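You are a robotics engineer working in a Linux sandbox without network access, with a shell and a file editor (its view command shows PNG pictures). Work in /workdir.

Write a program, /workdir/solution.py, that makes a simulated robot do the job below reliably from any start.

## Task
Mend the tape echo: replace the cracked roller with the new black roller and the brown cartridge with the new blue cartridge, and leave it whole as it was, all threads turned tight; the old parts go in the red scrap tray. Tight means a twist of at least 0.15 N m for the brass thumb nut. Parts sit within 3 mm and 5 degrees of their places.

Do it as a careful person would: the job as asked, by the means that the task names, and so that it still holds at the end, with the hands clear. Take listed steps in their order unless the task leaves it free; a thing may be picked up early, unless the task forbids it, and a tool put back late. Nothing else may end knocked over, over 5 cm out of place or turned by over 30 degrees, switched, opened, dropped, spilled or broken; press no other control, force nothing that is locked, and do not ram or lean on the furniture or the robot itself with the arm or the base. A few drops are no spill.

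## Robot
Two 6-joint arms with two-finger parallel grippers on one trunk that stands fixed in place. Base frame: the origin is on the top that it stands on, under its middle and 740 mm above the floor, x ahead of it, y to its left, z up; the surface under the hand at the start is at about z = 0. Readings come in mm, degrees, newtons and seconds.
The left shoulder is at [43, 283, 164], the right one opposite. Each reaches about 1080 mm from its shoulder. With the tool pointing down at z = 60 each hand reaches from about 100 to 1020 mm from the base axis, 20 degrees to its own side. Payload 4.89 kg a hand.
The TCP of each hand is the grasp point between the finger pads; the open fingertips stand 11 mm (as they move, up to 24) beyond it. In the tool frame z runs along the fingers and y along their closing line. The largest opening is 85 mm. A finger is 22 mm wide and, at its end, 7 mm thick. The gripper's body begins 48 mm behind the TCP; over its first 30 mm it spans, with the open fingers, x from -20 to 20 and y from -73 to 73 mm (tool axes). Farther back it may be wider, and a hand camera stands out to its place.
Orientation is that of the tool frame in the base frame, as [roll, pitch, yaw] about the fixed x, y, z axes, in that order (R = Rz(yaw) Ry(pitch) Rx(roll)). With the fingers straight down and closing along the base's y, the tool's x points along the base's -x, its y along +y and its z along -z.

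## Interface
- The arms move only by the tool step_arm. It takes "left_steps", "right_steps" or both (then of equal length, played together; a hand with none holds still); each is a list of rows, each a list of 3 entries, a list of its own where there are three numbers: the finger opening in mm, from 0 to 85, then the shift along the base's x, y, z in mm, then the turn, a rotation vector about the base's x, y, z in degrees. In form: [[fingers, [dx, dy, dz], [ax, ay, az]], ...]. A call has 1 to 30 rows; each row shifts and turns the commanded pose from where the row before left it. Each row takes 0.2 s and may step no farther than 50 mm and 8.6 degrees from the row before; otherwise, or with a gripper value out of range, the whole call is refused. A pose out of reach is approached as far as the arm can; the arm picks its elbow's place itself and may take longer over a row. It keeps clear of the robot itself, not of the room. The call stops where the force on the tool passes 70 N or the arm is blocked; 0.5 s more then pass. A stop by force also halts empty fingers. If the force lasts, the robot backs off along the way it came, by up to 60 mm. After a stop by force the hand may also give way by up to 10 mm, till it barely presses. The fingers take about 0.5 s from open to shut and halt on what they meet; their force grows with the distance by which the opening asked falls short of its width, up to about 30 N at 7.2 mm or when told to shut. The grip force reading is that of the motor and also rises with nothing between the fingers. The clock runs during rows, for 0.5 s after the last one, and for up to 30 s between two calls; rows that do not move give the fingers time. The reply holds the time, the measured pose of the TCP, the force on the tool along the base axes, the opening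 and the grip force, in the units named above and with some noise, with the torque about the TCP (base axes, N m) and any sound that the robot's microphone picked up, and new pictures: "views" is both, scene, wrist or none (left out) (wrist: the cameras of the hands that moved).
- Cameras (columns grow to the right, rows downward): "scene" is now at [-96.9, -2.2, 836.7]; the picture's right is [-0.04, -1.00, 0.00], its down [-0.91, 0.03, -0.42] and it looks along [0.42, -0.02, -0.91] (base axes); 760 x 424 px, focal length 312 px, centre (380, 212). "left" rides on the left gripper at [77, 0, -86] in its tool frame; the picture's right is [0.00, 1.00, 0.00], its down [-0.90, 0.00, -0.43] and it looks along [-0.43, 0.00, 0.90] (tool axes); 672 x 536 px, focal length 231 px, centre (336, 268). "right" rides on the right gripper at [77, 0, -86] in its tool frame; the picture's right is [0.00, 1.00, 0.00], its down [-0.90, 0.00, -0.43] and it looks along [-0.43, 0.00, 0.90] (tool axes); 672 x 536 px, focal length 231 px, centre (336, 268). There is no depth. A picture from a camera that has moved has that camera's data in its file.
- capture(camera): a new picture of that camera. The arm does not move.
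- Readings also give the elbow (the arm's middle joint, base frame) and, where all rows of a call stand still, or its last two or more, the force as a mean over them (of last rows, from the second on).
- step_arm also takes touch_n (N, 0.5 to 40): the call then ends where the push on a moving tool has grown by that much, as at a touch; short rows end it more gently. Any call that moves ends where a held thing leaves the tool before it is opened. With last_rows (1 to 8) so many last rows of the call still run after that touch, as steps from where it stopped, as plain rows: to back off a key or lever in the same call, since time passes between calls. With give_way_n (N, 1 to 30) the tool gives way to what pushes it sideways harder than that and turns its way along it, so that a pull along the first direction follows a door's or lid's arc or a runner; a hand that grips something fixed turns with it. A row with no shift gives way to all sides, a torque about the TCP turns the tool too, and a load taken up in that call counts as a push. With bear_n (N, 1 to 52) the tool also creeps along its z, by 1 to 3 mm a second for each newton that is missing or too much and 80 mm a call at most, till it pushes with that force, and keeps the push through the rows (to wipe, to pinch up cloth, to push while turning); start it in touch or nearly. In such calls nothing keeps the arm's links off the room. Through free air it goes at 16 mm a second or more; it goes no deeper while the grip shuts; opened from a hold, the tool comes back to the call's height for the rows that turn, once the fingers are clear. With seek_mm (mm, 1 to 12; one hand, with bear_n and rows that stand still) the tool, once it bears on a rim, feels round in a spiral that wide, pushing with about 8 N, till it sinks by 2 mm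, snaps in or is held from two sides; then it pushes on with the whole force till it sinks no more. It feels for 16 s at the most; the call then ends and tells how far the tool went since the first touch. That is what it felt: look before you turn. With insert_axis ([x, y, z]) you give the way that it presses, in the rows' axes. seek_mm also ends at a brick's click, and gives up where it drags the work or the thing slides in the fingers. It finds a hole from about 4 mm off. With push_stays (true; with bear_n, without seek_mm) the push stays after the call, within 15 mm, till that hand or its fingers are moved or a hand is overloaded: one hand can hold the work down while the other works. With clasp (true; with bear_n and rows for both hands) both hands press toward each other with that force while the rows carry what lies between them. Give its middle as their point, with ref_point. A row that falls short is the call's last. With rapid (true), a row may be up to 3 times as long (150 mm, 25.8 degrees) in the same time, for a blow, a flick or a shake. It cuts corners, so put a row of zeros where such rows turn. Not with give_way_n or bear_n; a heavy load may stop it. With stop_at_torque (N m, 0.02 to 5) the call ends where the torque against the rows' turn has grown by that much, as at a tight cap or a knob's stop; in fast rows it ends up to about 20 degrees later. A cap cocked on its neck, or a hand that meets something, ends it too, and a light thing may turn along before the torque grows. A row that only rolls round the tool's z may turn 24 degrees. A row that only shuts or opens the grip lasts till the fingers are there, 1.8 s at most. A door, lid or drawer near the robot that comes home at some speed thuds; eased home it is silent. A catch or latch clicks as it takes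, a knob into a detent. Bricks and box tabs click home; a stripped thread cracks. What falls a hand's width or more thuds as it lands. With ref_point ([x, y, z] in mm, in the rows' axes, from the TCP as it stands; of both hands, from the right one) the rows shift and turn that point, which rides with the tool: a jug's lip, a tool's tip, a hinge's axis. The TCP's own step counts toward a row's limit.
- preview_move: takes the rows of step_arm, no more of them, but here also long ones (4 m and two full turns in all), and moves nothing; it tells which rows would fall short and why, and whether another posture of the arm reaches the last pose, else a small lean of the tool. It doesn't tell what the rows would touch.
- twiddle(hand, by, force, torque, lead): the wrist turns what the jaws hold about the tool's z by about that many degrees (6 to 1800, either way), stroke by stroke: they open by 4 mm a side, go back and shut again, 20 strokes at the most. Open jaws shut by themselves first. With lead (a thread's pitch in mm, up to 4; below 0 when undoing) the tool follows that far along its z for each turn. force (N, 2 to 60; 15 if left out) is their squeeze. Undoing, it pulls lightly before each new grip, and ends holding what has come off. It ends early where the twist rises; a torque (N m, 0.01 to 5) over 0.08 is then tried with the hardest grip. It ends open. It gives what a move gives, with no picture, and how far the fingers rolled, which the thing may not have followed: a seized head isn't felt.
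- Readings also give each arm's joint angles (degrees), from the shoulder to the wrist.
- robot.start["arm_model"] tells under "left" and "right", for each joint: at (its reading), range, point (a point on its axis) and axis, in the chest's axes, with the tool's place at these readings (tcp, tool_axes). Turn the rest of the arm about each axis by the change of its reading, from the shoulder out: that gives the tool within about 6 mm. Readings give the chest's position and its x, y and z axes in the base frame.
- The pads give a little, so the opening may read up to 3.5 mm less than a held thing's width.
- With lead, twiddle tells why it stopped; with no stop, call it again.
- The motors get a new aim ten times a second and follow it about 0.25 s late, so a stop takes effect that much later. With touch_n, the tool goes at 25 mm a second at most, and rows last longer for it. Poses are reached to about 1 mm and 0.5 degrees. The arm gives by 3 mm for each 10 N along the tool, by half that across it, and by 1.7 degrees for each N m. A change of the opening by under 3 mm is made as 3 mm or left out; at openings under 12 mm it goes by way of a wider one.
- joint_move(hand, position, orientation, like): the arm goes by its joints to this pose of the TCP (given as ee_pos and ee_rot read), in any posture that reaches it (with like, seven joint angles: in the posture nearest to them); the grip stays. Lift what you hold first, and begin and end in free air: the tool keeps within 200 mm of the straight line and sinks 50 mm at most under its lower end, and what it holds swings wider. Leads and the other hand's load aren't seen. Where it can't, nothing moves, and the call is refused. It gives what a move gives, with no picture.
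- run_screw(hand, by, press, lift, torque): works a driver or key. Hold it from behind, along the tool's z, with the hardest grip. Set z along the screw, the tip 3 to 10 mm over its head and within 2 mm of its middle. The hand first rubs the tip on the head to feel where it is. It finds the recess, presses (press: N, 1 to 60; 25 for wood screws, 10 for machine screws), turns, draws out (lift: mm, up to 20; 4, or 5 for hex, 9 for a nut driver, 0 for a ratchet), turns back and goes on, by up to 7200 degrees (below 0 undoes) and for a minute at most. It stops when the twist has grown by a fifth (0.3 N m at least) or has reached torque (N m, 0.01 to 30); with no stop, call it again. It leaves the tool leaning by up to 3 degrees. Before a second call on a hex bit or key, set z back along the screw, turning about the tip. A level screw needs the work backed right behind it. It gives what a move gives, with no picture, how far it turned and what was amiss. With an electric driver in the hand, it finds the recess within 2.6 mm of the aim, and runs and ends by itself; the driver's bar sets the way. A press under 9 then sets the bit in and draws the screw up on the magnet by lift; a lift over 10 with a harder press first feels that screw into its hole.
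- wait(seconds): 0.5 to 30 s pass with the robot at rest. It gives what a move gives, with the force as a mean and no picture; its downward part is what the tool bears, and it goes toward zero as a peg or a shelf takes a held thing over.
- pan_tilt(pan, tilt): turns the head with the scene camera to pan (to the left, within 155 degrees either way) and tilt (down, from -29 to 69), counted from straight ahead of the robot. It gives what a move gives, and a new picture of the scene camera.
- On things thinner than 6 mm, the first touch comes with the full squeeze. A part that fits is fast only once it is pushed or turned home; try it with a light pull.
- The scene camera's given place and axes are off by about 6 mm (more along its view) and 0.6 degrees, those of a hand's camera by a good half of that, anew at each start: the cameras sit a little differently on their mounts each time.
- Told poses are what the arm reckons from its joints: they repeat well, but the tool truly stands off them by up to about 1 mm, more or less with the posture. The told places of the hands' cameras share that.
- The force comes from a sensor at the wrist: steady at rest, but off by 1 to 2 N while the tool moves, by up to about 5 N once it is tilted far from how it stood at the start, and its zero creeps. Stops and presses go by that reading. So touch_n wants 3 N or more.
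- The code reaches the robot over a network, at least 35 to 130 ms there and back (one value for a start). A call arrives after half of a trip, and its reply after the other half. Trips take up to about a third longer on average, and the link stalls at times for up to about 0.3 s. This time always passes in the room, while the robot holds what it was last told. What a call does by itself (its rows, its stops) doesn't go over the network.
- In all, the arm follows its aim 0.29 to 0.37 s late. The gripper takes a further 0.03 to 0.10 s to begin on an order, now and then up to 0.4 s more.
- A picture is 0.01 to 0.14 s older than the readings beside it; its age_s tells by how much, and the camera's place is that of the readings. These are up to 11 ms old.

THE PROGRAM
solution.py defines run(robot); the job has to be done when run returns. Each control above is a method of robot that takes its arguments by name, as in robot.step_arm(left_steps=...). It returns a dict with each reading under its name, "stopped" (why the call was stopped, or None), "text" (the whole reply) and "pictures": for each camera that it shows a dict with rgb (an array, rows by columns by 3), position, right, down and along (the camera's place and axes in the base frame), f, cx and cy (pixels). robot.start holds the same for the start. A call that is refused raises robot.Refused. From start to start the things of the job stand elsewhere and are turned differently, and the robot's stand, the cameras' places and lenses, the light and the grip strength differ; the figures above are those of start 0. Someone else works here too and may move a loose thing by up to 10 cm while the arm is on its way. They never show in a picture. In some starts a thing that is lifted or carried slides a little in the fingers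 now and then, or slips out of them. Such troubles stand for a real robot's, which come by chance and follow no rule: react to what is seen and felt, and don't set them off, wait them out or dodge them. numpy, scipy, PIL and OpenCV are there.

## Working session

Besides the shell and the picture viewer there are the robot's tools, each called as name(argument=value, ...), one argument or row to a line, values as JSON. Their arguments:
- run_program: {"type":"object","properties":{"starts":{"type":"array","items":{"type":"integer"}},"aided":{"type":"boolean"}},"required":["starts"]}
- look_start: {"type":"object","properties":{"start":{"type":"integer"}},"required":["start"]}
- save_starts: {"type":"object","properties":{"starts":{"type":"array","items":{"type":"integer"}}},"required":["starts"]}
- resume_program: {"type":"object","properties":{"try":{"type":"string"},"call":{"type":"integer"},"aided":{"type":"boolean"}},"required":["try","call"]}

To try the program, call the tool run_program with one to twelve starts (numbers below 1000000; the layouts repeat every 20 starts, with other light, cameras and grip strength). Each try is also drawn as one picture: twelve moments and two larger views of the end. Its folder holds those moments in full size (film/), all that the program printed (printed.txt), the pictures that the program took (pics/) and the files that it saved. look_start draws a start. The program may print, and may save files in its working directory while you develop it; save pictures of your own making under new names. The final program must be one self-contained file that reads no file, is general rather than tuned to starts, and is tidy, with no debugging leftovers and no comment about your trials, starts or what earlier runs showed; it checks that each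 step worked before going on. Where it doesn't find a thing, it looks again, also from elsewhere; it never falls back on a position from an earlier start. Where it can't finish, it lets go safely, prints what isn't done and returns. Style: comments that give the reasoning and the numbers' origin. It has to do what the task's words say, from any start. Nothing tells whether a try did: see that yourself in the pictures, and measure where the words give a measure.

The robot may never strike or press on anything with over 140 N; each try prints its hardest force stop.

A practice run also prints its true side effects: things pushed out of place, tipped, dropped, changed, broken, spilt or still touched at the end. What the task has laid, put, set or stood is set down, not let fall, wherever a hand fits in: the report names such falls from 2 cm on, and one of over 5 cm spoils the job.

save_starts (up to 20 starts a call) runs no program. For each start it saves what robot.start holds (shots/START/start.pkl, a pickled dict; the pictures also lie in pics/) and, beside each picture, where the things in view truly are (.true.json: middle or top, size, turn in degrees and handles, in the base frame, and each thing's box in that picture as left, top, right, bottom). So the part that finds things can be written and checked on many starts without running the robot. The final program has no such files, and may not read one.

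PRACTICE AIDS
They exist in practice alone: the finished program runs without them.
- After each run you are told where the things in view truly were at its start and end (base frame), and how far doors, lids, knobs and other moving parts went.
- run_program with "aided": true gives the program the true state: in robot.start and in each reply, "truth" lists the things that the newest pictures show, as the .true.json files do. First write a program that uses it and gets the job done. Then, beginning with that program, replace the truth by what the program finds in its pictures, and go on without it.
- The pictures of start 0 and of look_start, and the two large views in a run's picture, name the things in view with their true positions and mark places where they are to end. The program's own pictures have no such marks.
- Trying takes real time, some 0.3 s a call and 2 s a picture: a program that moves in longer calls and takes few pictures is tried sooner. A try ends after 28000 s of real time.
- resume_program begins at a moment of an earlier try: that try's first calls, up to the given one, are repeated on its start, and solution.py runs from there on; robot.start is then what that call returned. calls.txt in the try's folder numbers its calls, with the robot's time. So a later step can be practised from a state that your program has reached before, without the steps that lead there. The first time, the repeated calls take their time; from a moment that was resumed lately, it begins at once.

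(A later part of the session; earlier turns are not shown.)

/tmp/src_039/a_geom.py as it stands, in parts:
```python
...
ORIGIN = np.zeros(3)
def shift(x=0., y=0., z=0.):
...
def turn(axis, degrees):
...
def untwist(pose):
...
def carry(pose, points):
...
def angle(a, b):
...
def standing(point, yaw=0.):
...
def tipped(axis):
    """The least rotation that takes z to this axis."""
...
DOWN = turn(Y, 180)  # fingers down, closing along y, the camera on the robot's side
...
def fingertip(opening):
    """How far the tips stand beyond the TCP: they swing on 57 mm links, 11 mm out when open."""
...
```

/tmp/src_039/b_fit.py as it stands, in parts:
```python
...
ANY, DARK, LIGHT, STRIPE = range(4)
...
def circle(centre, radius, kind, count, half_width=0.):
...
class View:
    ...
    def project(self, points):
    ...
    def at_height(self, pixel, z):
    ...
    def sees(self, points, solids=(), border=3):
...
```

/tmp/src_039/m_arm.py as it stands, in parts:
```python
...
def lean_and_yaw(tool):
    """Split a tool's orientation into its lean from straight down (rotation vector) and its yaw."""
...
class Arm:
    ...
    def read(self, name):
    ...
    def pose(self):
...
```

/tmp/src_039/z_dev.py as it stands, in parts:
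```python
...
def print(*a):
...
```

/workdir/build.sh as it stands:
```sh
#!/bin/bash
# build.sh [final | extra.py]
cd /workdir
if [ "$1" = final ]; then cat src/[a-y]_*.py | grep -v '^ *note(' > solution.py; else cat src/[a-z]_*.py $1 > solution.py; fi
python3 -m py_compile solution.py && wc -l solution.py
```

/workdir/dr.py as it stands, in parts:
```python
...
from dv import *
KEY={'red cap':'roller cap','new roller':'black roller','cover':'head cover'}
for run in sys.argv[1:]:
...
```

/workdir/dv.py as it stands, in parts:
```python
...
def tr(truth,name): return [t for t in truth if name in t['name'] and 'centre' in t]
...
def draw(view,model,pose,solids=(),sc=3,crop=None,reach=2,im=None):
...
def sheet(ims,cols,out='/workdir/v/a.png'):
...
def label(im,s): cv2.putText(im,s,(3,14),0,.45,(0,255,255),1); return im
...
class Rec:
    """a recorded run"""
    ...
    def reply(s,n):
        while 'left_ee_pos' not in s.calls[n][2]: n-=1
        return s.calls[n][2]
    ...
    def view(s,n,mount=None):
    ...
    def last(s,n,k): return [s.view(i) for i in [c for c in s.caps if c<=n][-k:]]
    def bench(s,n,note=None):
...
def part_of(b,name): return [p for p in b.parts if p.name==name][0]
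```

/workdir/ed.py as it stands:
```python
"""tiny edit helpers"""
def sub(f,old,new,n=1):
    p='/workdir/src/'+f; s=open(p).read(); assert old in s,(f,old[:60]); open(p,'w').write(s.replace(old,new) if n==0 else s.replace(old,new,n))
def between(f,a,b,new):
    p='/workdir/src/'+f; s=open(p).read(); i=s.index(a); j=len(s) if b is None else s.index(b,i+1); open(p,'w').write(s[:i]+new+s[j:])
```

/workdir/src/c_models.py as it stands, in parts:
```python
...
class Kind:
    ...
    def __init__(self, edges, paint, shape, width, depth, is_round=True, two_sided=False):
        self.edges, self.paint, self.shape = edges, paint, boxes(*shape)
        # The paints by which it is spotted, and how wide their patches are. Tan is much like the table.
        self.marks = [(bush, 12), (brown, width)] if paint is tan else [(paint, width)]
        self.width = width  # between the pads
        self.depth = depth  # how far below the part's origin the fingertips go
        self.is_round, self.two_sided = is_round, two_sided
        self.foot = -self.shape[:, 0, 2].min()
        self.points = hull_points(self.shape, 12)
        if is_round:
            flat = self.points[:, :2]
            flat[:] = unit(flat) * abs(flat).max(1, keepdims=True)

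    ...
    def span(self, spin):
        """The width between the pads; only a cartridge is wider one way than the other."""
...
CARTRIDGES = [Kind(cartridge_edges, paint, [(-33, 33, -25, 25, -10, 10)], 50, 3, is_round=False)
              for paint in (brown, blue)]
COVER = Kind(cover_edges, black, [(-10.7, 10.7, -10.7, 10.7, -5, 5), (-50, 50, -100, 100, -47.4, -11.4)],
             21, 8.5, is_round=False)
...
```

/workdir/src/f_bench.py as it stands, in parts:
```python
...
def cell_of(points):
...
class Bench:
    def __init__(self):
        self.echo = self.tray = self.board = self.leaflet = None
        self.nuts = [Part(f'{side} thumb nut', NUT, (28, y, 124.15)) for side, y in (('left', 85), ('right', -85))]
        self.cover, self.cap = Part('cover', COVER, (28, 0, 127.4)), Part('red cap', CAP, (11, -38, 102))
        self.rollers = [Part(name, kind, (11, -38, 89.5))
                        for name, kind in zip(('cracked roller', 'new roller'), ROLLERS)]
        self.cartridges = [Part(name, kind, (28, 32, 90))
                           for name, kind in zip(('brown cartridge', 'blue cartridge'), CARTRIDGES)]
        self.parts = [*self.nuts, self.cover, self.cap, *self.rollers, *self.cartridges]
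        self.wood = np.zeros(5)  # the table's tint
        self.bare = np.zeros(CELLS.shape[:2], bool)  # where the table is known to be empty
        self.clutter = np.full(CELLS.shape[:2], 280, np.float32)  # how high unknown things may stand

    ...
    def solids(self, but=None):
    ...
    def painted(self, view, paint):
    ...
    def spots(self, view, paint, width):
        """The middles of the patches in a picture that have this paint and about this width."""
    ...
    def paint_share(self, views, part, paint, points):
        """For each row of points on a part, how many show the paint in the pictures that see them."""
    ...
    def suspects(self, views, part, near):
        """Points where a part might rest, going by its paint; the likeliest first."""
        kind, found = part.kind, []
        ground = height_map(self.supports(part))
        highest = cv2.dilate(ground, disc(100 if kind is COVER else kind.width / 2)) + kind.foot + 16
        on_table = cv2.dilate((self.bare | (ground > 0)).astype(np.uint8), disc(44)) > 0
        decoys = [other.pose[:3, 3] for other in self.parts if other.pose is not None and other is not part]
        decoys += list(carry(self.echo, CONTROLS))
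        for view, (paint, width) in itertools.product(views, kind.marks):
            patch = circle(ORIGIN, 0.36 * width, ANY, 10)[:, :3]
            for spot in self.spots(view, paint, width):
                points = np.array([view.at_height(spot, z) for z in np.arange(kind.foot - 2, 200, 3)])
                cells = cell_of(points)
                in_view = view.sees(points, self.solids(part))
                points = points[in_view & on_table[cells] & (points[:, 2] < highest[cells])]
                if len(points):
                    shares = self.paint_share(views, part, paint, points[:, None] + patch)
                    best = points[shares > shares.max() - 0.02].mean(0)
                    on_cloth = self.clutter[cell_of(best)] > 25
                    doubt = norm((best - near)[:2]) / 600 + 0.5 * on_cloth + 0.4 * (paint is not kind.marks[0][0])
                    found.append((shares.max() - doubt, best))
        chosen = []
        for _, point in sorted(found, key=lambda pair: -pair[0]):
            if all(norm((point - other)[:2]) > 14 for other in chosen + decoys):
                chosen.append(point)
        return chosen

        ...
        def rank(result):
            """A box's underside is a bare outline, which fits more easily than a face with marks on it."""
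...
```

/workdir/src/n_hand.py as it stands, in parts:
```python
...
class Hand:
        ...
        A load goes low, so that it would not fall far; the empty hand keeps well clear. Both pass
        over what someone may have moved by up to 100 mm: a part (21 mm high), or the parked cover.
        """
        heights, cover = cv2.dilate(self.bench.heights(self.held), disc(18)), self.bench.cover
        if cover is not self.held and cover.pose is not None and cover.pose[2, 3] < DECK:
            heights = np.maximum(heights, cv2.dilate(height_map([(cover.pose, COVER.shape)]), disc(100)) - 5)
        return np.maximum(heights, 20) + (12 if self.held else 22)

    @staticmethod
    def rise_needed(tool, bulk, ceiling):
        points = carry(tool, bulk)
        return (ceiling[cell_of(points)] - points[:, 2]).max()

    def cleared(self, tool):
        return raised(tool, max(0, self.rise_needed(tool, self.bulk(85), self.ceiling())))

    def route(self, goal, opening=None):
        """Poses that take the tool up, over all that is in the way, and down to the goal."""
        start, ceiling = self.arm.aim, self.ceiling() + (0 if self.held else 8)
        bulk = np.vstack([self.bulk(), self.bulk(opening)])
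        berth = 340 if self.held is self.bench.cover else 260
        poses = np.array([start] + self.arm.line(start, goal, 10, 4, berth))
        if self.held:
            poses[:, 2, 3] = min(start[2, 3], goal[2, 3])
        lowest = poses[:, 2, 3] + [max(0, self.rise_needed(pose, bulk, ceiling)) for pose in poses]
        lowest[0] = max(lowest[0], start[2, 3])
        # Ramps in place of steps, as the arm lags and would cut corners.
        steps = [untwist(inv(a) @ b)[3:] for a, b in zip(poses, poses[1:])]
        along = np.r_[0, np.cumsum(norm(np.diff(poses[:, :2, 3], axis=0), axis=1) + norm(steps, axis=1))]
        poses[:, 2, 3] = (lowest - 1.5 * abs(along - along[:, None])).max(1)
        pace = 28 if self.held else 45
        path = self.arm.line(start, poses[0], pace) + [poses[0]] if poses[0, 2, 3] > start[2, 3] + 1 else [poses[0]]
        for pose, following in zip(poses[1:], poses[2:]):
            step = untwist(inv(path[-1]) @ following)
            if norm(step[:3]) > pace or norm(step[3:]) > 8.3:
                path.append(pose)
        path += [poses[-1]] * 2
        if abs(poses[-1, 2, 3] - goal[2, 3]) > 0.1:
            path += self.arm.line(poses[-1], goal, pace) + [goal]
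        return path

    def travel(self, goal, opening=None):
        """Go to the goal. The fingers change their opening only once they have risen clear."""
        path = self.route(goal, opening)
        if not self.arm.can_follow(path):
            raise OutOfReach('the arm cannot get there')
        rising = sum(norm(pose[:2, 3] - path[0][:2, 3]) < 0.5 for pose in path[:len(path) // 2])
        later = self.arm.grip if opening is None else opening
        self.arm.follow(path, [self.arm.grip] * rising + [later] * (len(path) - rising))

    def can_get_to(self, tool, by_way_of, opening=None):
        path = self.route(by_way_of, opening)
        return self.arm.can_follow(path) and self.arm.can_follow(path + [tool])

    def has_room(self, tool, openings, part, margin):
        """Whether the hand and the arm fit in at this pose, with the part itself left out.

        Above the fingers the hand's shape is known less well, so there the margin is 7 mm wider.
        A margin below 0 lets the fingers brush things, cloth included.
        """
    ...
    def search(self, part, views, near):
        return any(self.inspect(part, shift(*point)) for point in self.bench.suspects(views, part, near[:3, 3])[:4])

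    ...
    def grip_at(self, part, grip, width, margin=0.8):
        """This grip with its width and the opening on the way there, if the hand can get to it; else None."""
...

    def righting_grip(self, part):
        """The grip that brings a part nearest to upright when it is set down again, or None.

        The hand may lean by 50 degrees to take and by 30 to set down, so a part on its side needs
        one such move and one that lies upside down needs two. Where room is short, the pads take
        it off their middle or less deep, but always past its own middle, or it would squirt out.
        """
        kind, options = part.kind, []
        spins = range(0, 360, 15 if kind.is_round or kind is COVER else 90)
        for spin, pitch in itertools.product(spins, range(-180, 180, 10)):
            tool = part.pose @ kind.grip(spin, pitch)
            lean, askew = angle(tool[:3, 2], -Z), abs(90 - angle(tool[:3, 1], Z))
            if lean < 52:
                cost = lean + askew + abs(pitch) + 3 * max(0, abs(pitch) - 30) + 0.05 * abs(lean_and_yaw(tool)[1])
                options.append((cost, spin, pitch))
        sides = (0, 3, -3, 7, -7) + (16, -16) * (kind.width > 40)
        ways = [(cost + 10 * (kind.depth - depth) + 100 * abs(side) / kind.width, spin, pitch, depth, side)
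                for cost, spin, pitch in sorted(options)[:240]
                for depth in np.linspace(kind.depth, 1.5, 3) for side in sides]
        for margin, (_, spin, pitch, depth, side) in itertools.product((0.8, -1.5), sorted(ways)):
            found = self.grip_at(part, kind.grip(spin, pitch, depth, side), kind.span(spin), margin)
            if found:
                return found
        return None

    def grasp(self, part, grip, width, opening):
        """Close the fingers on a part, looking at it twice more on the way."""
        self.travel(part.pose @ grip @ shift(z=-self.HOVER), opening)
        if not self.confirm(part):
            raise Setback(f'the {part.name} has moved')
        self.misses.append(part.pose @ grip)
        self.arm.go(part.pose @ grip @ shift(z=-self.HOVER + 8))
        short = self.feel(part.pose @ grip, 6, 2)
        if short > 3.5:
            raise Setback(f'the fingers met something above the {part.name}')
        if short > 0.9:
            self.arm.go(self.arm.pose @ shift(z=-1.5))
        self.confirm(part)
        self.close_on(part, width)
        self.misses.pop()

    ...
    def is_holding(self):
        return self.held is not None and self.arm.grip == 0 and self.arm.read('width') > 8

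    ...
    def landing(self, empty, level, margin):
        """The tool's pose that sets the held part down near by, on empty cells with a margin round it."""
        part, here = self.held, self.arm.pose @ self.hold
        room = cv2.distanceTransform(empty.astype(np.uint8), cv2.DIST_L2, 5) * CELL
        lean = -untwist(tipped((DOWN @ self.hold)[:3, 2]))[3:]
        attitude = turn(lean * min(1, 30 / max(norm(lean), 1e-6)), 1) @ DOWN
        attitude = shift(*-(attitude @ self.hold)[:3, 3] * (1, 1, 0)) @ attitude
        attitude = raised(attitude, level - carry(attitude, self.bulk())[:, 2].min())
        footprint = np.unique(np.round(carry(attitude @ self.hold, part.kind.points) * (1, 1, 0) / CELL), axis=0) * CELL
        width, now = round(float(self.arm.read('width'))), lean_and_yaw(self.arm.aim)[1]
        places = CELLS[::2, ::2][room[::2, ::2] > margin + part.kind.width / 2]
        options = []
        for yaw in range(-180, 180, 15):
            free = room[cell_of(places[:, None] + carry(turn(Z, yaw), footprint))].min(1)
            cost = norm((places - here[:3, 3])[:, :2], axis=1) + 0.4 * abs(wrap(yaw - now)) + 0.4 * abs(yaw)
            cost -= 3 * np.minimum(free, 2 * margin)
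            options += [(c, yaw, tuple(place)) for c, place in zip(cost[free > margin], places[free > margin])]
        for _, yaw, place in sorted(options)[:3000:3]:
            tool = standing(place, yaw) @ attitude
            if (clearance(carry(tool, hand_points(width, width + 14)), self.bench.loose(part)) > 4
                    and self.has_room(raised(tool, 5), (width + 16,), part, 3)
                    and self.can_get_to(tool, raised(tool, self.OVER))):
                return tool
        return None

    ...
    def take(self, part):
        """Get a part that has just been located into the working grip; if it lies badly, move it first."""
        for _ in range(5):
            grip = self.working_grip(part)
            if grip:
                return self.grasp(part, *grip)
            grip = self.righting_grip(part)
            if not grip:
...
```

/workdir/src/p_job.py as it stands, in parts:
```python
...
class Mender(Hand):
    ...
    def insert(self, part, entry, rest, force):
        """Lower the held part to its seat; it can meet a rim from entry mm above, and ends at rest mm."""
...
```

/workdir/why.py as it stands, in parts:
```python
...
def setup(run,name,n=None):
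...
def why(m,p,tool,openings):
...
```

View /workdir/v/a.png

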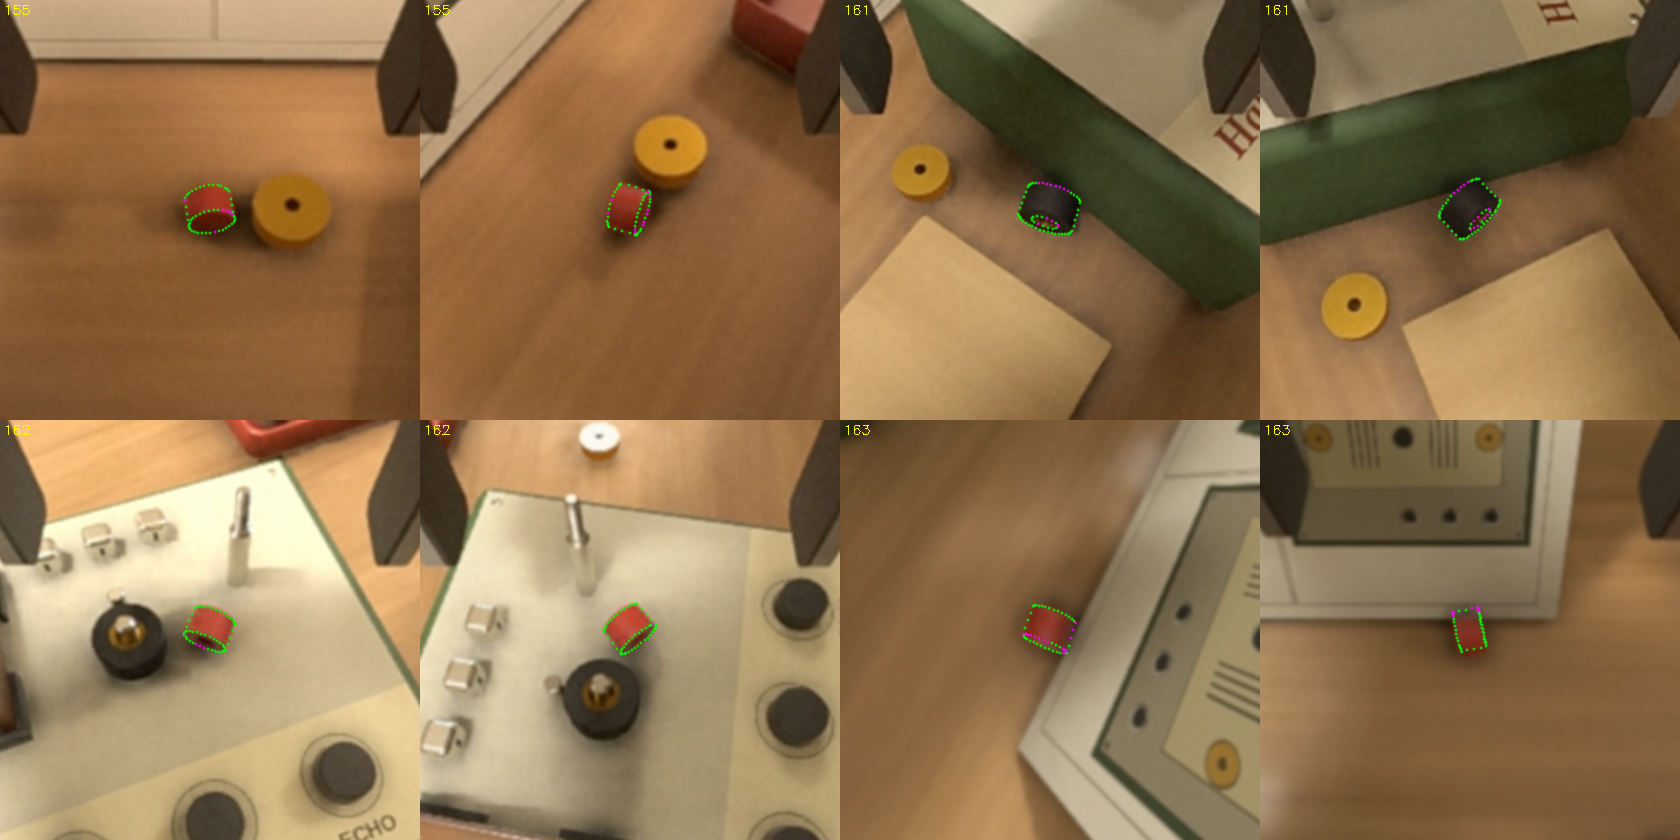

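```bash
cd /workdir; cat > /tmp/e.py <<'E'
import sys; sys.path.insert(0,'/workdir')
from ed import *
between('n_hand.py','    def righting_grip(','    def grasp(','''    @staticmethod
    def righting_grips(part):
        """Grips, with their widths, that bring a part nearer to upright when it is set down; the best first.

        The hand may lean by 50 degrees to take and by 30 to set down, so a part on its side needs
        one such move and one that lies upside down needs two. Where room is short, the pads take
        it off their middle or less deep, but always past its own middle, or it would squirt out.
        """
        kind, options = part.kind, []
        spins = range(0, 360, 15 if kind.is_round or kind is COVER else 90)
        for spin, pitch in itertools.product(spins, range(-180, 180, 10)):
            tool = part.pose @ kind.grip(spin, pitch)
            lean, askew = angle(tool[:3, 2], -Z), abs(90 - angle(tool[:3, 1], Z))
            if lean < 52:
                cost = lean + askew + abs(pitch) + 3 * max(0, abs(pitch) - 30) + 0.05 * abs(lean_and_yaw(tool)[1])
                options.append((cost, spin, pitch))
        ways = [(cost + 10 * (kind.depth - depth) + 100 * abs(side) / kind.width, spin, pitch, depth, side)
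                for cost, spin, pitch in sorted(options)[:240]
                for depth in np.linspace(kind.depth, 1.5, 3) for side in kind.sides]
        return [(kind.grip(*way), kind.span(way[0])) for _, *way in sorted(ways)]

    @staticmethod
    def freeing_grips(part):
        """Pinches from all sides, the narrowest first, to get a part away from what it has rolled against."""
        ways = []
        for yaw, lean in itertools.product(range(-180, 180, 15), range(-45, 46, 15)):
            frame = inv(part.pose) @ standing(part.pose[:3, 3], yaw) @ turn(Y, lean)
            across = carry(inv(frame), part.kind.points)[:, 1]
            width = np.ptp(across)
            for depth, side in itertools.product((4, 2), part.kind.sides if width < 70 else ()):
                grip = frame @ shift(side, across.min() + width / 2, fingertip(width) - depth) @ DOWN
                ways.append((width + abs(side) - depth + 0.1 * abs(lean) + 0.01 * abs(yaw), grip, width))
        return [way[1:] for way in sorted(ways, key=lambda way: way[0])]

    def moving_grip(self, part):
        """A grip by which a part that lies badly can be moved, or None."""
        for margin, grips in itertools.product((0.8, -1.5), (self.righting_grips(part), self.freeing_grips(part))):
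            for grip, width in grips:
                found = self.grip_at(part, grip, width, margin)
                if found:
                    return found
        return None

''')
sub('n_hand.py','grip = self.righting_grip(part)','grip = self.moving_grip(part)')
sub('n_hand.py',"self.arm.read('width') > 8","self.arm.read('width') > 5")
sub('n_hand.py','''        lean = -untwist(tipped((DOWN @ self.hold)[:3, 2]))[3:]
        attitude = turn(lean * min(1, 30 / max(norm(lean), 1e-6)), 1) @ DOWN
''','''        lean = -untwist(tipped((DOWN @ self.hold)[:3, 2]))[4]  # toward upright, with the fingers kept level
        attitude = turn(Y, np.clip(lean, -30, 30)) @ DOWN
''')
sub('c_models.py','''        self.is_round, self.two_sided = is_round, two_sided
''','''        self.sides = (0, 3, -3, 7, -7) + (16, -16) * (width > 40)  # how far off their middle the pads can take it
        self.is_round, self.two_sided = is_round, two_sided
''')
E
python3 /tmp/e.py; cat > /tmp/q.py <<'E'
import sys; sys.path.insert(0,'/workdir')
from why import *
for run,name in (('040_start155','red cap'),('040_start161','new roller'),('040_start162','red cap'),('040_start163','red cap')):
    r,m,p,x=setup(run,name); t=time.time(); g=m.moving_grip(p)
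    if g is None: print(run,None,time.time()-t); continue
    T=p.pose@g[0]; print(run,'%.1fs'%(time.time()-t),'width %.1f open %.1f'%g[1:],'lean,yaw',lean_and_yaw(T),'hold',inv(g[0])[:3,3],why(m,p,T,g[1:]))
r=Rec('040_start167'); b=r.bench(300); p=b.rollers[1]
for caps in ((298,301,304),(364,367,370,373,376,379)):
    V=[r.view(c) for c in caps]; print([s.round() for s in b.suspects(V,p,p.pose[:3,3])],p.pose[:3,3])
    for v in V: print(v.n,v.sees(np.array([[332,396,12.]]),b.solids(p)),[v.at_height(s,12).round()[:2].tolist() for s in b.spots(v,black,24) if norm(v.at_height(s,12)-(332,396,12))<30])
ims=[]
for c in (298,301,364,367,370):
    v=r.view(c); q=v.project(np.array([332,396,12.])); 
    for im in (np.clip(v.rgb,0,255).astype('u1')[...,::-1].copy(), cv2.cvtColor((255*b.painted(v,black)).astype('u1'),cv2.COLOR_GRAY2BGR)):
        ims.append(label(cv2.resize(cv2.getRectSubPix(im,(120,120),(float(q[0]),float(q[1]))),None,fx=2,fy=2),str(c)))
sheet(ims,6)
E
python3 /tmp/q.py
```

```text
040_start155 1.4s width 11.8 open 25.8 lean,yaw (array([0., 0., 0.]), np.float64(-75.0)) hold [-0.    0.25 20.75] {'right thumb nut': (np.float64(3.1), np.float64(46.3)), 'links': 113, 'clut': 29, 'z': np.float64(4.2)}
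040_start161 5.5s width 26.7 open 40.7 lean,yaw (array([-28.98,   7.76,   0.  ]), np.float64(75.0)) hold [ 3.    0.   20.18] {'echo': (np.float64(1.3), np.float64(19.6)), 'links': 91, 'clut': 27, 'z': np.float64(1.8)}
040_start162 7.0s width 19.0 open 33.0 lean,yaw (array([0., 0., 0.]), np.float64(-89.99999999999999)) hold [-0.    0.16 20.6 ] {'echo': (np.float64(3.5), np.float64(8.5)), 'new roller': (np.float64(2.2), np.float64(43.0)), 'links': 92, 'clut': 108, 'z': np.float64(83.2)}
040_start163 9.8s width 13.7 open 27.7 lean,yaw (array([0., 0., 0.]), np.float64(-2.159510075073785e-15)) hold [-7.    0.24 20.73] {'leaflet': (np.float64(0.5), np.float64(11.2)), 'links': 45, 'clut': 34, 'z': np.float64(9.3)}
[array([324., -18.,  82.]), array([278., -11.,  84.]), array([15., -2., 12.]), array([306., -10., 122.]), array([182., -57.,  80.]), array([ 101., -387.,   12.]), array([ 182., -120.,   94.]), array([332., 395.,  10.]), array([ 119., -377.,    9.]), array([403., 225.,  18.]), array([118., 386.,  12.]), array([127., 649.,  12.]), array([-47., -28.,  10.]), array([ 99., 370.,   7.]), array([ 631., -371.,    9.]), array([120., 450.,  12.]), array([ -78., -287.,   12.]), array([621., 343.,  12.]), array([  35., -419.,   12.]), array([ 612., -368.,   20.]), array([ 543., -361.,   13.]), array([ 627., -570.,   12.]), array([ 261., -771.,   12.]), array([ 599., -477.,   14.]), array([ 608., -536.,    8.]), array([ 596., -513.,    4.]), array([109., 905.,  12.])] [312.37  16.77  85.76]
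298 [ True] [[332.0, 395.0]]
301 [ True] [[331.0, 395.0]]
304 [False] []
[array([325., -17.,  86.]), array([277., -11.,  84.]), array([294., -13.,  86.]), array([267., -21.,  94.]), array([397.,   5.,   6.]), array([264., -44.,  94.]), array([315., -67.,  94.]), array([396., -35.,  10.]), array([332., -51., 120.]), array([340., -37., 117.]), array([185., -30.,  92.]), array([330., 396.,  10.]), array([312.,  38.,  88.]), array([410., 275.,  14.]), array([ 398., -106.,    4.]), array([  98., -386.,    9.]), array([ 348., -128.,   90.]), array([392., 240.,  20.]), array([408.,  95.,  35.]), array([402., 228.,  27.]), array([ 177., -183.,   82.]), array([528.,  29.,   8.]), array([ 317., -206.,   84.]), array([ 239., -190.,   91.]), array([ -75., -204.,   12.]), array([617., 344.,  20.]), array([ 66., 427.,   9.]), array([102., 390.,   8.]), array([ 9., 12., 12.]), array([ 622., -356.,   12.]), array([115., 371.,  12.]), array([ 131., -403.,    9.]), array([-202.,    1.,    9.]), array([ 584., -338.,   10.]), array([ 511., -430.,   12.]), array([ 551., -413.,   15.]), array([-230., -380.,   12.]), array([-226., -313.,    8.]), array([169., 638.,  12.]), array([-258., -347.,   12.]), array([  76., -726.,   10.]), array([ 645., -592.,   12.]), array([ 591., -523.,   12.]), array([157., 950.,   8.]), array([ 558., -364.,   12.]), array([656., 347.,  12.]), array([ 729., -535.,    4.]), array([ 212., -894.,   12.]), array([ 664., -548.,    8.]), array([ 608., -509.,    6.]), array([ 629., -536.,   12.]), array([134., 962.,  12.])] [312.37  16.77  85.76]
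364 [ True] [[332.0, 396.0]]
367 [ True] [[331.0, 395.0]]
370 [ True] [[332.0, 394.0]]
373 [ True] [[330.0, 395.0]]
376 [False] []
379 [False] []
```

View /workdir/v/a.png

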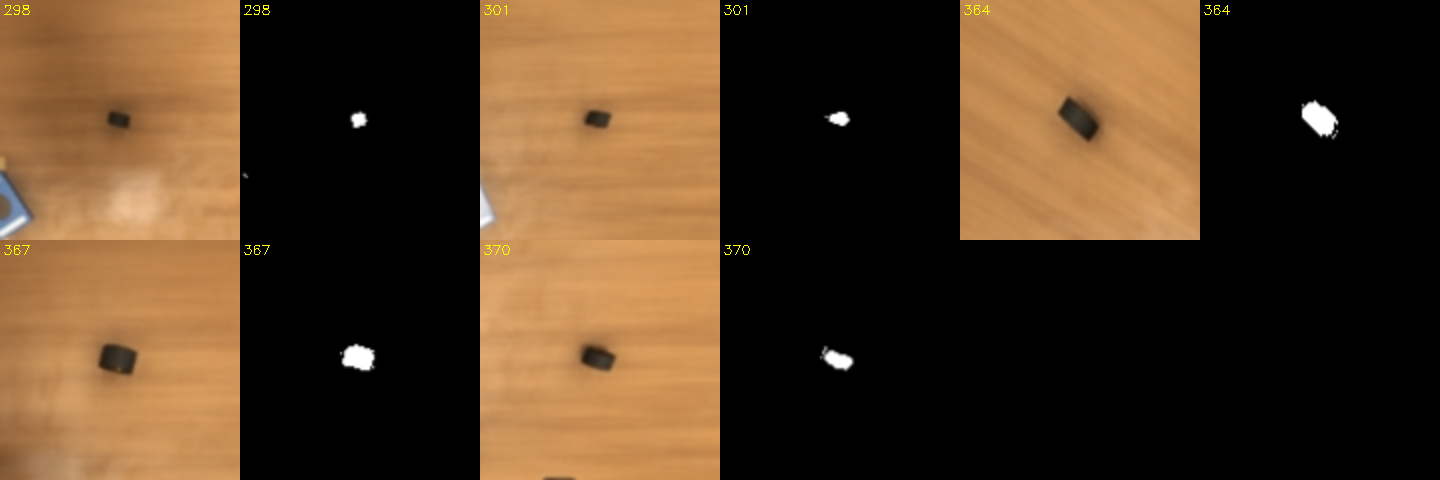

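```bash
cd /workdir; cat > rank.py <<'E'
"""rank of the true place among the suspects, in the recorded searches"""
from dv import *
KEY={'red cap':'roller cap','new roller':'black roller','cover':'head cover'}
out=[]
for run in sys.argv[1:]:
    r=Rec(run); groups=[]; cur=[]
    for c in r.caps:
        if r.reply(c)['left_ee_pos'][2]>285: cur.append(c)
        else:
            if len(cur)>=3: groups.append(cur)
            cur=[]
    for g in groups:
        nx=[x for x in r.notes if x['n']>g[-1] and x['tag']=='inspect']
        if not nx: continue
        names=[nx[0]['name']] if g[0]>40 else ['blue cartridge','new roller']
        V=[r.view(c,nx[0]['mount']) for c in g]; b=r.bench(g[-1],nx[0])
        for name in names:
            p=part_of(b,name); key='nut' if 'nut' in name else KEY.get(name,name)
            ts=[np.array(t['centre'],float) for v in V for t in tr(v.truth or [],key)]
            if key=='nut':
                other=[q for q in b.nuts if q is not p][0]; ts=[t for t in ts if norm((t-other.pose[:3,3])[:2])>10]
            if not ts: continue
            near=p.pose if p.pose is not None else b.board if b.board is not None else b.echo
            S=b.suspects(V,p,near[:3,3]); k=[i for i,s in enumerate(S) if norm((s-ts[-1])[:2])<max(20,p.kind.width/2)]
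            out.append('%s/%d %s:%s'%(run[9:],g[0],name.split()[-1][:4] if name!='cracked roller' else 'crack',k[0] if k else '-'))
print(sum(o.endswith(':0') for o in out),'first;',[o for o in out if not o.endswith(':0')])
E
cat > /tmp/rk.sh <<'E'
cd /workdir; python3 rank.py $(ls runs | grep '^038\|^040_start1[56][0-5]') & python3 rank.py $(ls runs | grep '^039\|^040_start16[6-9]'); wait
E
bash /tmp/rk.sh
```

```text
15 first; ['153/7 roll:2', '154/7 roll:1', '155/7 roll:1', '156/7 roll:1', '156/193 cove:-', '156/226 cove:-', '157/7 roll:2', '159/7 roll:1', '160/7 roll:1', '155/7 roll:1', '162/7 roll:1', '163/7 roll:2']
17 first; ['155/7 roll:1', '157/7 roll:1', '160/7 roll:1', '161/388 roll:-', '161/427 roll:-', '162/7 roll:1', '162/379 roll:-', '163/7 roll:2', '164/7 roll:1', '165/7 roll:1', '167/298 roll:7', '167/364 roll:11', '169/7 roll:1']
```

```bash
cd /workdir; cat > /tmp/e.py <<'E'
import sys; sys.path.insert(0,'/workdir')
from ed import *
sub('f_bench.py','''        """Points where a part might rest, going by its paint; the likeliest first."""
''','''        """Points where a part might rest: patches of its paint with other paint round them, the likeliest first."""
''')
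sub('f_bench.py','''            patch = circle(ORIGIN, 0.36 * width, ANY, 10)[:, :3]
''','''            patch, border = (circle(ORIGIN, share * width, ANY, 10)[:, :3] for share in (0.3, 1))
''')
sub('f_bench.py','''                    on_cloth = self.clutter[cell_of(best)] > 25
                    doubt = norm((best - near)[:2]) / 600 + 0.5 * on_cloth + 0.4 * (paint is not kind.marks[0][0])
                    found.append((shares.max() - doubt, best))
''','''                    doubt = self.paint_share(views, part, paint, (best + border)[None])[0]
                    doubt += min(norm((best - near)[:2]) / 600, 0.25) + 0.4 * (paint is not kind.marks[0][0])
                    doubt += 0.5 * (self.clutter[cell_of(best)] > 25 or best[0] < 140)  # on cloth, or by the robot
                    found.append((shares.max() - doubt, best))
''')
sub('n_hand.py','near[:3, 3])[:4])','near[:3, 3])[:7])')
E
python3 /tmp/e.py; bash /tmp/rk.sh
```

```text
17 first; ['153/7 roll:2', '154/7 roll:1', '155/7 roll:2', '156/193 cove:-', '156/226 cove:-', '159/7 roll:1', '160/7 roll:1', '155/7 roll:2', '162/7 roll:1', '163/7 roll:2']
20 first; ['155/7 roll:2', '160/7 roll:1', '161/388 roll:-', '161/427 roll:-', '162/7 roll:2', '162/379 roll:-', '163/7 roll:2', '164/7 roll:1', '165/7 roll:1', '169/7 roll:1']
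```

```bash
cd /workdir; awk 'length>120{print FILENAME": "FNR}' src/[a-y]*.py; ./build.sh drop.py
```

```text
2028 solution.py
```

run_program(
  starts=[155,161,162,163,167,170,171,172],
  aided=true,
)

```text
start 155: the program ran to its end; ended at 1382 s after 847 calls; force stops 0; side effects: none; picture: runs/041_start155/film.png
truly, at the start (base frame, mm): green tape echo middle [235.0, -26.0, 65.0], turned -101.0 degrees; new black roller middle [368.0, 160.0, 15.0], turned -45.0 degrees; blue cartridge middle [343.0, 253.0, 18.0], turned -54.0 degrees; cream head cover middle [262.0, -31.0, 107.0], turned -101.0 degrees; brass thumb nut middle [278.0, 53.0, 122.0], turned -101.0 degrees; brass thumb nut middle [247.0, -115.0, 122.0], turned -101.0 degrees; scrap tray top [347.0, -279.0, 4.0], turned -103.0 degrees; tape echo leaflet middle [580.0, -20.0, 133.0], turned -90.0 degrees; green t-shirt middle [566.0, -397.0, 34.0], its own corners (two of the hem, then the upper outer ends) [[497.0, -397.0, 2.0], [554.0, -397.0, 1.0], [595.0, -491.0, 1.0], [507.0, -315.0, 5.0]], the middle of its top edge [657.0, -402.0, 2.0], 21% lying open; spares board middle [377.0, 226.0, 4.0], turned -90.0 degrees; napkin middle [582.0, 362.0, 18.0], its own corners [[606.0, 471.0, 1.0], [562.0, 389.0, 2.0], [546.0, 230.0, 1.0], [634.0, 339.0, 1.0]], 26% lying open; red scrap tray middle [347.0, -279.0, 13.0], turned -103.0 degrees
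truly, at the end (base frame, mm): green tape echo middle [235.0, -26.0, 65.0], turned -101.0 degrees; cream head cover middle [262.0, -30.0, 107.0], turned -101.0 degrees; brass thumb nut middle [278.0, 53.0, 122.0], turned 79.0 degrees; brass thumb nut middle [247.0, -114.0, 122.0], turned -36.0 degrees; cracked roller middle [336.0, -236.0, 11.0], turned -89.0 degrees; brown cartridge middle [352.0, -300.0, 14.0], turned -105.0 degrees; scrap tray top [347.0, -279.0, 4.0], turned -103.0 degrees
6 drops; ['The tape echo is mended, and the old parts are in the tray.'] 8 retries

start 161: the program ran to its end; ended at 1536 s after 948 calls; force stops 0; side effects: none; picture: runs/041_start161/film.png
truly, at the start (base frame, mm): green tape echo middle [268.0, -62.0, 65.0], turned -102.0 degrees; new black roller middle [335.0, 162.0, 15.0], turned 32.0 degrees; blue cartridge middle [316.0, 256.0, 18.0], turned -9.0 degrees; cream head cover middle [295.0, -68.0, 107.0], turned -102.0 degrees; brass thumb nut middle [313.0, 15.0, 122.0], turned -102.0 degrees; brass thumb nut middle [277.0, -151.0, 122.0], turned -102.0 degrees; scrap tray top [255.0, -328.0, 4.0], turned -89.0 degrees; tape echo leaflet middle [530.0, -70.0, 133.0], turned -90.0 degrees; green t-shirt middle [516.0, -447.0, 34.0], its own corners (two of the hem, then the upper outer ends) [[447.0, -447.0, 2.0], [504.0, -447.0, 1.0], [545.0, -541.0, 1.0], [457.0, -365.0, 5.0]], the middle of its top edge [607.0, -452.0, 2.0], 21% lying open; spares board middle [297.0, 189.0, 4.0], turned -94.0 degrees; napkin middle [532.0, 312.0, 18.0], its own corners [[556.0, 421.0, 1.0], [512.0, 339.0, 2.0], [496.0, 180.0, 1.0], [584.0, 289.0, 1.0]], 26% lying open
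truly, at the end (base frame, mm): green tape echo middle [268.0, -62.0, 65.0], turned -102.0 degrees; cream head cover middle [296.0, -67.0, 107.0], turned -102.0 degrees; brass thumb nut middle [313.0, 15.0, 122.0], turned 118.0 degrees; brass thumb nut middle [277.0, -151.0, 122.0], turned -31.0 degrees; cracked roller middle [223.0, -291.0, 11.0], turned -89.0 degrees; brown cartridge middle [264.0, -340.0, 14.0], turned -90.0 degrees; scrap tray top [255.0, -328.0, 4.0], turned -89.0 degrees
6 drops; ['The tape echo is mended, and the old parts are in the tray.'] 8 retries

start 162: the program ran to its end; ended at 1284 s after 899 calls; force stops 0; side effects: none; picture: runs/041_start162/film.png
truly, at the start (base frame, mm): green tape echo middle [253.0, 32.0, 65.0], turned -100.0 degrees; new black roller middle [367.0, 203.0, 13.0], turned 81.0 degrees; blue cartridge middle [453.0, 233.0, 18.0], turned -48.0 degrees; cream head cover middle [281.0, 27.0, 107.0], turned -100.0 degrees; brass thumb nut middle [295.0, 111.0, 122.0], turned -100.0 degrees; brass thumb nut middle [266.0, -57.0, 122.0], turned -100.0 degrees; scrap tray top [435.0, -223.0, 4.0], turned -95.0 degrees; tape echo leaflet middle [631.0, 33.0, 133.0], turned -90.0 degrees; spares board middle [403.0, 280.0, 4.0], turned -93.0 degrees; napkin middle [632.0, 412.0, 18.0], its own corners [[656.0, 521.0, 1.0], [612.0, 439.0, 2.0], [596.0, 280.0, 1.0], [684.0, 389.0, 1.0]], 26% lying open; red scrap tray middle [435.0, -223.0, 13.0], turned -95.0 degrees
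truly, at the end (base frame, mm): green tape echo middle [253.0, 32.0, 65.0], turned -100.0 degrees; cream head cover middle [280.0, 26.0, 107.0], turned -99.0 degrees; brass thumb nut middle [295.0, 111.0, 122.0], turned 50.0 degrees; brass thumb nut middle [266.0, -57.0, 122.0], turned -54.0 degrees; cracked roller middle [400.0, -180.0, 11.0], turned -90.0 degrees; brown cartridge middle [447.0, -220.0, 14.0], turned -90.0 degrees; scrap tray top [435.0, -223.0, 4.0], turned -95.0 degrees
6 drops; ['The tape echo is mended, and the old parts are in the tray.'] 7 retries

start 163: the program ran to its end; ended at 1185 s after 799 calls; force stops 0; side effects: none; picture: runs/041_start163/film.png
truly, at the start (base frame, mm): green tape echo middle [286.0, 31.0, 65.0], turned -93.0 degrees; new black roller middle [402.0, 259.0, 15.0], turned 96.0 degrees; blue cartridge middle [322.0, 325.0, 18.0], turned -105.0 degrees; cream head cover middle [314.0, 30.0, 107.0], turned -93.0 degrees; brass thumb nut middle [318.0, 115.0, 122.0], turned -93.0 degrees; brass thumb nut middle [310.0, -55.0, 122.0], turned -93.0 degrees; scrap tray top [323.0, -228.0, 4.0], turned -117.0 degrees; tape echo leaflet middle [585.0, 52.0, 133.0], turned -90.0 degrees; green t-shirt middle [566.0, -347.0, 34.0], its own corners (two of the hem, then the upper outer ends) [[497.0, -347.0, 2.0], [554.0, -347.0, 1.0], [595.0, -441.0, 1.0], [507.0, -265.0, 5.0]], the middle of its top edge [657.0, -352.0, 2.0], 21% lying open; napkin middle [582.0, 412.0, 18.0], its own corners [[606.0, 521.0, 1.0], [562.0, 439.0, 2.0], [546.0, 280.0, 1.0], [634.0, 389.0, 1.0]], 26% lying open; red scrap tray middle [323.0, -228.0, 13.0], turned -117.0 degrees; spares board middle [351.0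, 285.0, 4.0], turned -86.0 degrees
truly, at the end (base frame, mm): green tape echo middle [286.0, 31.0, 65.0], turned -93.0 degrees; cream head cover middle [314.0, 30.0, 107.0], turned -92.0 degrees; brass thumb nut middle [318.0, 115.0, 122.0], turned -47.0 degrees; brass thumb nut middle [310.0, -55.0, 122.0], turned -49.0 degrees; cracked roller middle [321.0, -179.0, 11.0], turned -53.0 degrees; brown cartridge middle [313.0, -244.0, 14.0], turned -105.0 degrees; scrap tray top [323.0, -228.0, 4.0], turned -117.0 degrees; tape echo leaflet middle [585.0, 52.0, 133.0], turned -90.0 degrees
5 drops; ['The tape echo is mended, and the old parts are in the tray.'] 5 retries

start 167: the program ran to its end; ended at 1022 s after 657 calls; force stops 0; side effects: none; picture: runs/041_start167/film.png
truly, at the start (base frame, mm): green tape echo middle [266.0, -68.0, 65.0], turned -95.0 degrees; new black roller middle [366.0, 185.0, 15.0], turned -91.0 degrees; blue cartridge middle [422.0, 255.0, 18.0], turned -59.0 degrees; cream head cover middle [294.0, -70.0, 107.0], turned -95.0 degrees; brass thumb nut middle [302.0, 14.0, 122.0], turned -95.0 degrees; brass thumb nut middle [287.0, -155.0, 122.0], turned -95.0 degrees; scrap tray top [400.0, -330.0, 4.0], turned -79.0 degrees; tape echo leaflet middle [630.0, -77.0, 133.0], turned -90.0 degrees; green t-shirt middle [616.0, -447.0, 34.0], its own corners (two of the hem, then the upper outer ends) [[547.0, -447.0, 2.0], [604.0, -447.0, 1.0], [645.0, -541.0, 1.0], [557.0, -365.0, 5.0]], the middle of its top edge [707.0, -452.0, 2.0], 21% lying open; red scrap tray middle [400.0, -330.0, 13.0], turned -79.0 degrees; spares board middle [415.0, 186.0, 4.0], turned -93.0 degrees; napkin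 middle [632.0, 312.0, 18.0], its own corners [[656.0, 421.0, 1.0], [612.0, 339.0, 2.0], [596.0, 180.0, 1.0], [684.0, 289.0, 1.0]], 26% lying open
truly, at the end (base frame, mm): green tape echo middle [266.0, -68.0, 65.0], turned -95.0 degrees; new black roller middle [274.0, -106.0, 90.0], turned 32.0 degrees; blue cartridge middle [331.0, 13.0, 111.0], turned -97.0 degrees; cream head cover middle [447.0, -20.0, 27.0], turned -90.0 degrees; red roller cap middle [274.0, -107.0, 102.0], turned -91.0 degrees; brass thumb nut middle [280.0, 181.0, 7.0], turned -23.0 degrees; brass thumb nut middle [457.0, -165.0, 7.0], turned -7.0 degrees; cracked roller middle [359.0, -300.0, 11.0], turned -75.0 degrees; brown cartridge middle [400.0, -348.0, 14.0], turned -91.0 degrees; scrap tray top [400.0, -330.0, 4.0], turned -79.0 degrees
3 drops; ['Stopped: the blue cartridge is not to be seen. Not done: fit the blue cartridge; put on the cover; tighten the left thumb nut; tighten the right'] 3 retries

start 170: the program ran to its end; ended at 1179 s after 801 calls; force stops 0; side effects: none; picture: runs/041_start170/film.png
truly, at the start (base frame, mm): green tape echo middle [178.0, -78.0, 65.0], turned -82.0 degrees; new black roller middle [272.0, 168.0, 15.0], turned 73.0 degrees; blue cartridge middle [312.0, 245.0, 18.0], turned 133.0 degrees; cream head cover middle [206.0, -74.0, 107.0], turned -82.0 degrees; brass thumb nut middle [194.0, 10.0, 122.0], turned -82.0 degrees; brass thumb nut middle [217.0, -158.0, 122.0], turned -82.0 degrees; scrap tray top [326.0, -326.0, 4.0], turned -102.0 degrees; tape echo leaflet middle [530.0, -70.0, 133.0], turned -90.0 degrees; green t-shirt middle [516.0, -447.0, 34.0], its own corners (two of the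 hem, then the upper outer ends) [[447.0, -447.0, 2.0], [504.0, -447.0, 1.0], [545.0, -541.0, 1.0], [457.0, -365.0, 5.0]], the middle of its top edge [607.0, -452.0, 2.0], 21% lying open; red scrap tray middle [326.0, -326.0, 13.0], turned -102.0 degrees; napkin middle [532.0, 312.0, 18.0], its own corners [[556.0, 421.0, 1.0], [512.0, 339.0, 2.0], [496.0, 180.0, 1.0], [584.0, 289.0, 1.0]], 26% lying open
truly, at the end (base frame, mm): green tape echo middle [178.0, -78.0, 65.0], turned -82.0 degrees; cream head cover middle [206.0, -75.0, 107.0], turned -82.0 degrees; brass thumb nut middle [194.0, 10.0, 122.0], turned 24.0 degrees; brass thumb nut middle [217.0, -158.0, 122.0], turned -158.0 degrees; cracked roller middle [304.0, -284.0, 11.0], turned -89.0 degrees; brown cartridge middle [329.0, -340.0, 14.0], turned -90.0 degrees; scrap tray top [326.0, -326.0, 4.0], turned -102.0 degrees
4 drops; ['The tape echo is mended, and the old parts are in the tray.'] 5 retries

start 171: the program ran to its end; ended at 1458 s after 1046 calls; force stops 0; side effects: none; picture: runs/041_start171/film.png
truly, at the start (base frame, mm): green tape echo middle [178.0, 37.0, 65.0], turned -78.0 degrees; new black roller middle [355.0, 310.0, 15.0], turned -171.0 degrees; blue cartridge middle [260.0, 340.0, 18.0], turned 73.0 degrees; cream head cover middle [205.0, 43.0, 107.0], turned -78.0 degrees; brass thumb nut middle [188.0, 126.0, 122.0], turned -78.0 degrees; brass thumb nut middle [223.0, -40.0, 122.0], turned -78.0 degrees; scrap tray top [294.0, -219.0, 4.0], turned -96.0 degrees; tape echo leaflet middle [530.0, 0.0, 133.0], turned -88.0 degrees; green t-shirt middle [516.0, -347.0, 34.0], its own corners (two of the hem, then the upper outer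 ends) [[447.0, -347.0, 2.0], [504.0, -347.0, 1.0], [544.0, -441.0, 1.0], [457.0, -265.0, 5.0]], the middle of its top edge [607.0, -353.0, 2.0], 21% lying open; red scrap tray middle [294.0, -219.0, 13.0], turned -96.0 degrees; napkin middle [532.0, 412.0, 18.0], its own corners [[556.0, 521.0, 1.0], [512.0, 439.0, 2.0], [496.0, 280.0, 1.0], [584.0, 389.0, 1.0]], 26% lying open; spares board middle [309.0, 290.0, 4.0], turned -86.0 degrees
truly, at the end (base frame, mm): green tape echo middle [178.0, 37.0, 65.0], turned -78.0 degrees; cream head cover middle [205.0, 43.0, 107.0], turned -78.0 degrees; brass thumb nut middle [187.0, 126.0, 122.0], turned -120.0 degrees; brass thumb nut middle [223.0, -40.0, 122.0], turned -141.0 degrees; cracked roller middle [289.0, -181.0, 11.0], turned -75.0 degrees; brown cartridge middle [290.0, -244.0, 14.0], turned -75.0 degrees; scrap tray top [294.0, -219.0, 4.0], turned -96.0 degrees; tape echo leaflet middle [530.0, 0.0, 133.0], turned -88.0 degrees
6 drops; ['The tape echo is mended, and the old parts are in the tray.'] 7 retries

start 172: the program ran to its end; ended at 2252 s after 1280 calls; force stops 0; side effects: none; picture: runs/041_start172/film.png
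truly, at the start (base frame, mm): green tape echo middle [189.0, 35.0, 65.0], turned -77.0 degrees; new black roller middle [216.0, 283.0, 15.0], turned 73.0 degrees; blue cartridge middle [243.0, 352.0, 16.0], turned 75.0 degrees; cream head cover middle [216.0, 42.0, 107.0], turned -77.0 degrees; brass thumb nut middle [197.0, 125.0, 122.0], turned -77.0 degrees; brass thumb nut middle [235.0, -41.0, 122.0], turned -77.0 degrees; scrap tray top [226.0, -229.0, 4.0], turned -108.0 degrees; tape echo leaflet middle [430.0, 30.0, 133.0], turned -90.0 degrees; napkin middle [432.0, 412.0, 18.0], its own corners [[456.0, 521.0, 1.0], [412.0, 439.0, 2.0], [396.0, 280.0, 1.0], [484.0, 389.0, 1.0]], 26% lying open; green t-shirt middle [416.0, -347.0, 34.0], its own corners (two of the hem, then the upper outer ends) [[347.0, -347.0, 2.0], [404.0, -347.0, 1.0], [444.0, -441.0, 1.0], [357.0, -265.0, 5.0]], the middle of its top edge [507.0, -353.0, 2.0], 21% lying open
truly, at the end (base frame, mm): green tape echo middle [189.0, 36.0, 65.0], turned -77.0 degrees; cream head cover middle [216.0, 41.0, 107.0], turned -77.0 degrees; brass thumb nut middle [197.0, 125.0, 122.0], turned -33.0 degrees; brass thumb nut middle [235.0, -41.0, 122.0], turned -135.0 degrees; cracked roller middle [224.0, -188.0, 11.0], turned -73.0 degrees; brown cartridge middle [216.0, -244.0, 14.0], turned 0.0 degrees; scrap tray top [226.0, -229.0, 4.0], turned -108.0 degrees; tape echo leaflet middle [432.0, 29.0, 133.0], turned -91.0 degrees
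6 drops; ['The tape echo is mended, and the old parts are in the tray.'] 12 retries
```

```bash
cd /workdir; for s in 155 161 162 170 171 172; do echo "== $s"; grep "^PRINT" runs/041_start$s/log.txt | grep -v "DROP\|mended" | cut -c7-110 | uniq -c; done; grep "inspect\|DROP" runs/041_start167/log.txt | tail -14 | cut -c1-150; cat > /tmp/q.py <<'E'
import sys; sys.path.insert(0,'/workdir')
from dv import *
r=Rec('041_start167'); n0=[x['n'] for x in r.notes if x['tag']=='DROP'][-1]; ims=[]
for x in [x for x in r.notes if x['n']>n0 and x['tag']=='inspect'][:3]:
    for v in r.last(x['n'],2): ims.append(label(draw(v,CARTRIDGES[1].edges,x['pose'],(),sc=1.5,crop=450),str(v.n)))
sheet(ims,3)
E
python3 /tmp/q.py
```

```text
== 155
      1 Trying again: the tape echo does not match its pictures.
      1 Trying again: stopped in row 6 (left hand): the held thing left the tool; the commanded pose is now the 
== 161
      1 Trying again: the fingers met something above the red cap.
      1 Trying again: it does not go in.
== 162
      1 Trying again: the fingers missed the red cap.
== 170
      1 Trying again: stopped in row 4 (left hand): the held thing left the tool; the commanded pose is now the 
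== 171
      1 Trying again: the red cap does not stay upright.
== 172
      6 Trying again: the brown cartridge has moved.
  * 488 inspect brown cartridge 0.91 [ 400.5 -348.7   13.4] tilt 0.0 yaw -0.4 | err [ 0.5 -0.7 -0.6] t0 y-91.0
  * 497 inspect blue cartridge 0.85 [422.2 254.5  17.4] tilt 0.0 yaw 31.2 | err [ 0.2 -0.5 -0.6] t0 y-59.0
  * 509 DROP blue cartridge 0.00 [312.4  -3.4 151.4] tilt 0.0 yaw -0.4 | err [-109.6 -258.4  133.4] t0 y-59.0
PRINT Trying again: DROP.
  * 520 inspect blue cartridge 0.75 [344.1  18.5  72.8] tilt 93.8 yaw 82.6 | err [ 13.1   5.5 -38.2] t52 y-97.0
  * 526 inspect blue cartridge 0.43 [337.5   3.4  72.8] tilt 93.5 yaw 36.0 | err [  6.5  -9.6 -38.2] t52 y-97.0
  * 541 inspect blue cartridge 0.70 [342.8  18.   79. ] tilt 91.7 yaw 92.1 | err [ 11.8   5.  -32. ] t52 y-97.0
  * 547 inspect blue cartridge 0.70 [321.9  20.1  97.4] tilt 87.7 yaw 84.4 | err [ -9.1   7.1 -13.6] t52 y-97.0
  * 553 inspect blue cartridge 0.69 [340.2  11.7  75.1] tilt 102.2 yaw 80.4 | err [  9.2  -1.3 -35.9] t52 y-97.0
  * 577 inspect blue cartridge 0.66 [342.8  18.   76.6] tilt 94.7 yaw 92.6 | err [ 11.8   5.  -34.4] t52 y-97.0
  * 583 inspect blue cartridge 0.52 [345.1  22.4  86.7] tilt 96.1 yaw 85.5 | err [ 14.1   9.4 -24.3] t52 y-97.0
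  * 589 inspect blue cartridge 0.52 [343.8  -6.3  73.7] tilt 91.0 yaw 78.1 | err [ 12.8 -19.3 -37.3] t52 y-97.0
  * 596 inspect blue cartridge 0.12 [ 93.5 683.8  26.6] tilt 86.1 yaw -1.2 | err [-237.5  670.8  -84.4] t52 y-97.0
  * 652 inspect blue cartridge 0.14 [ 74.5 775.3  34.1] tilt 88.9 yaw 89.8 | err [-256.5  762.3  -76.9] t52 y-97.0
```

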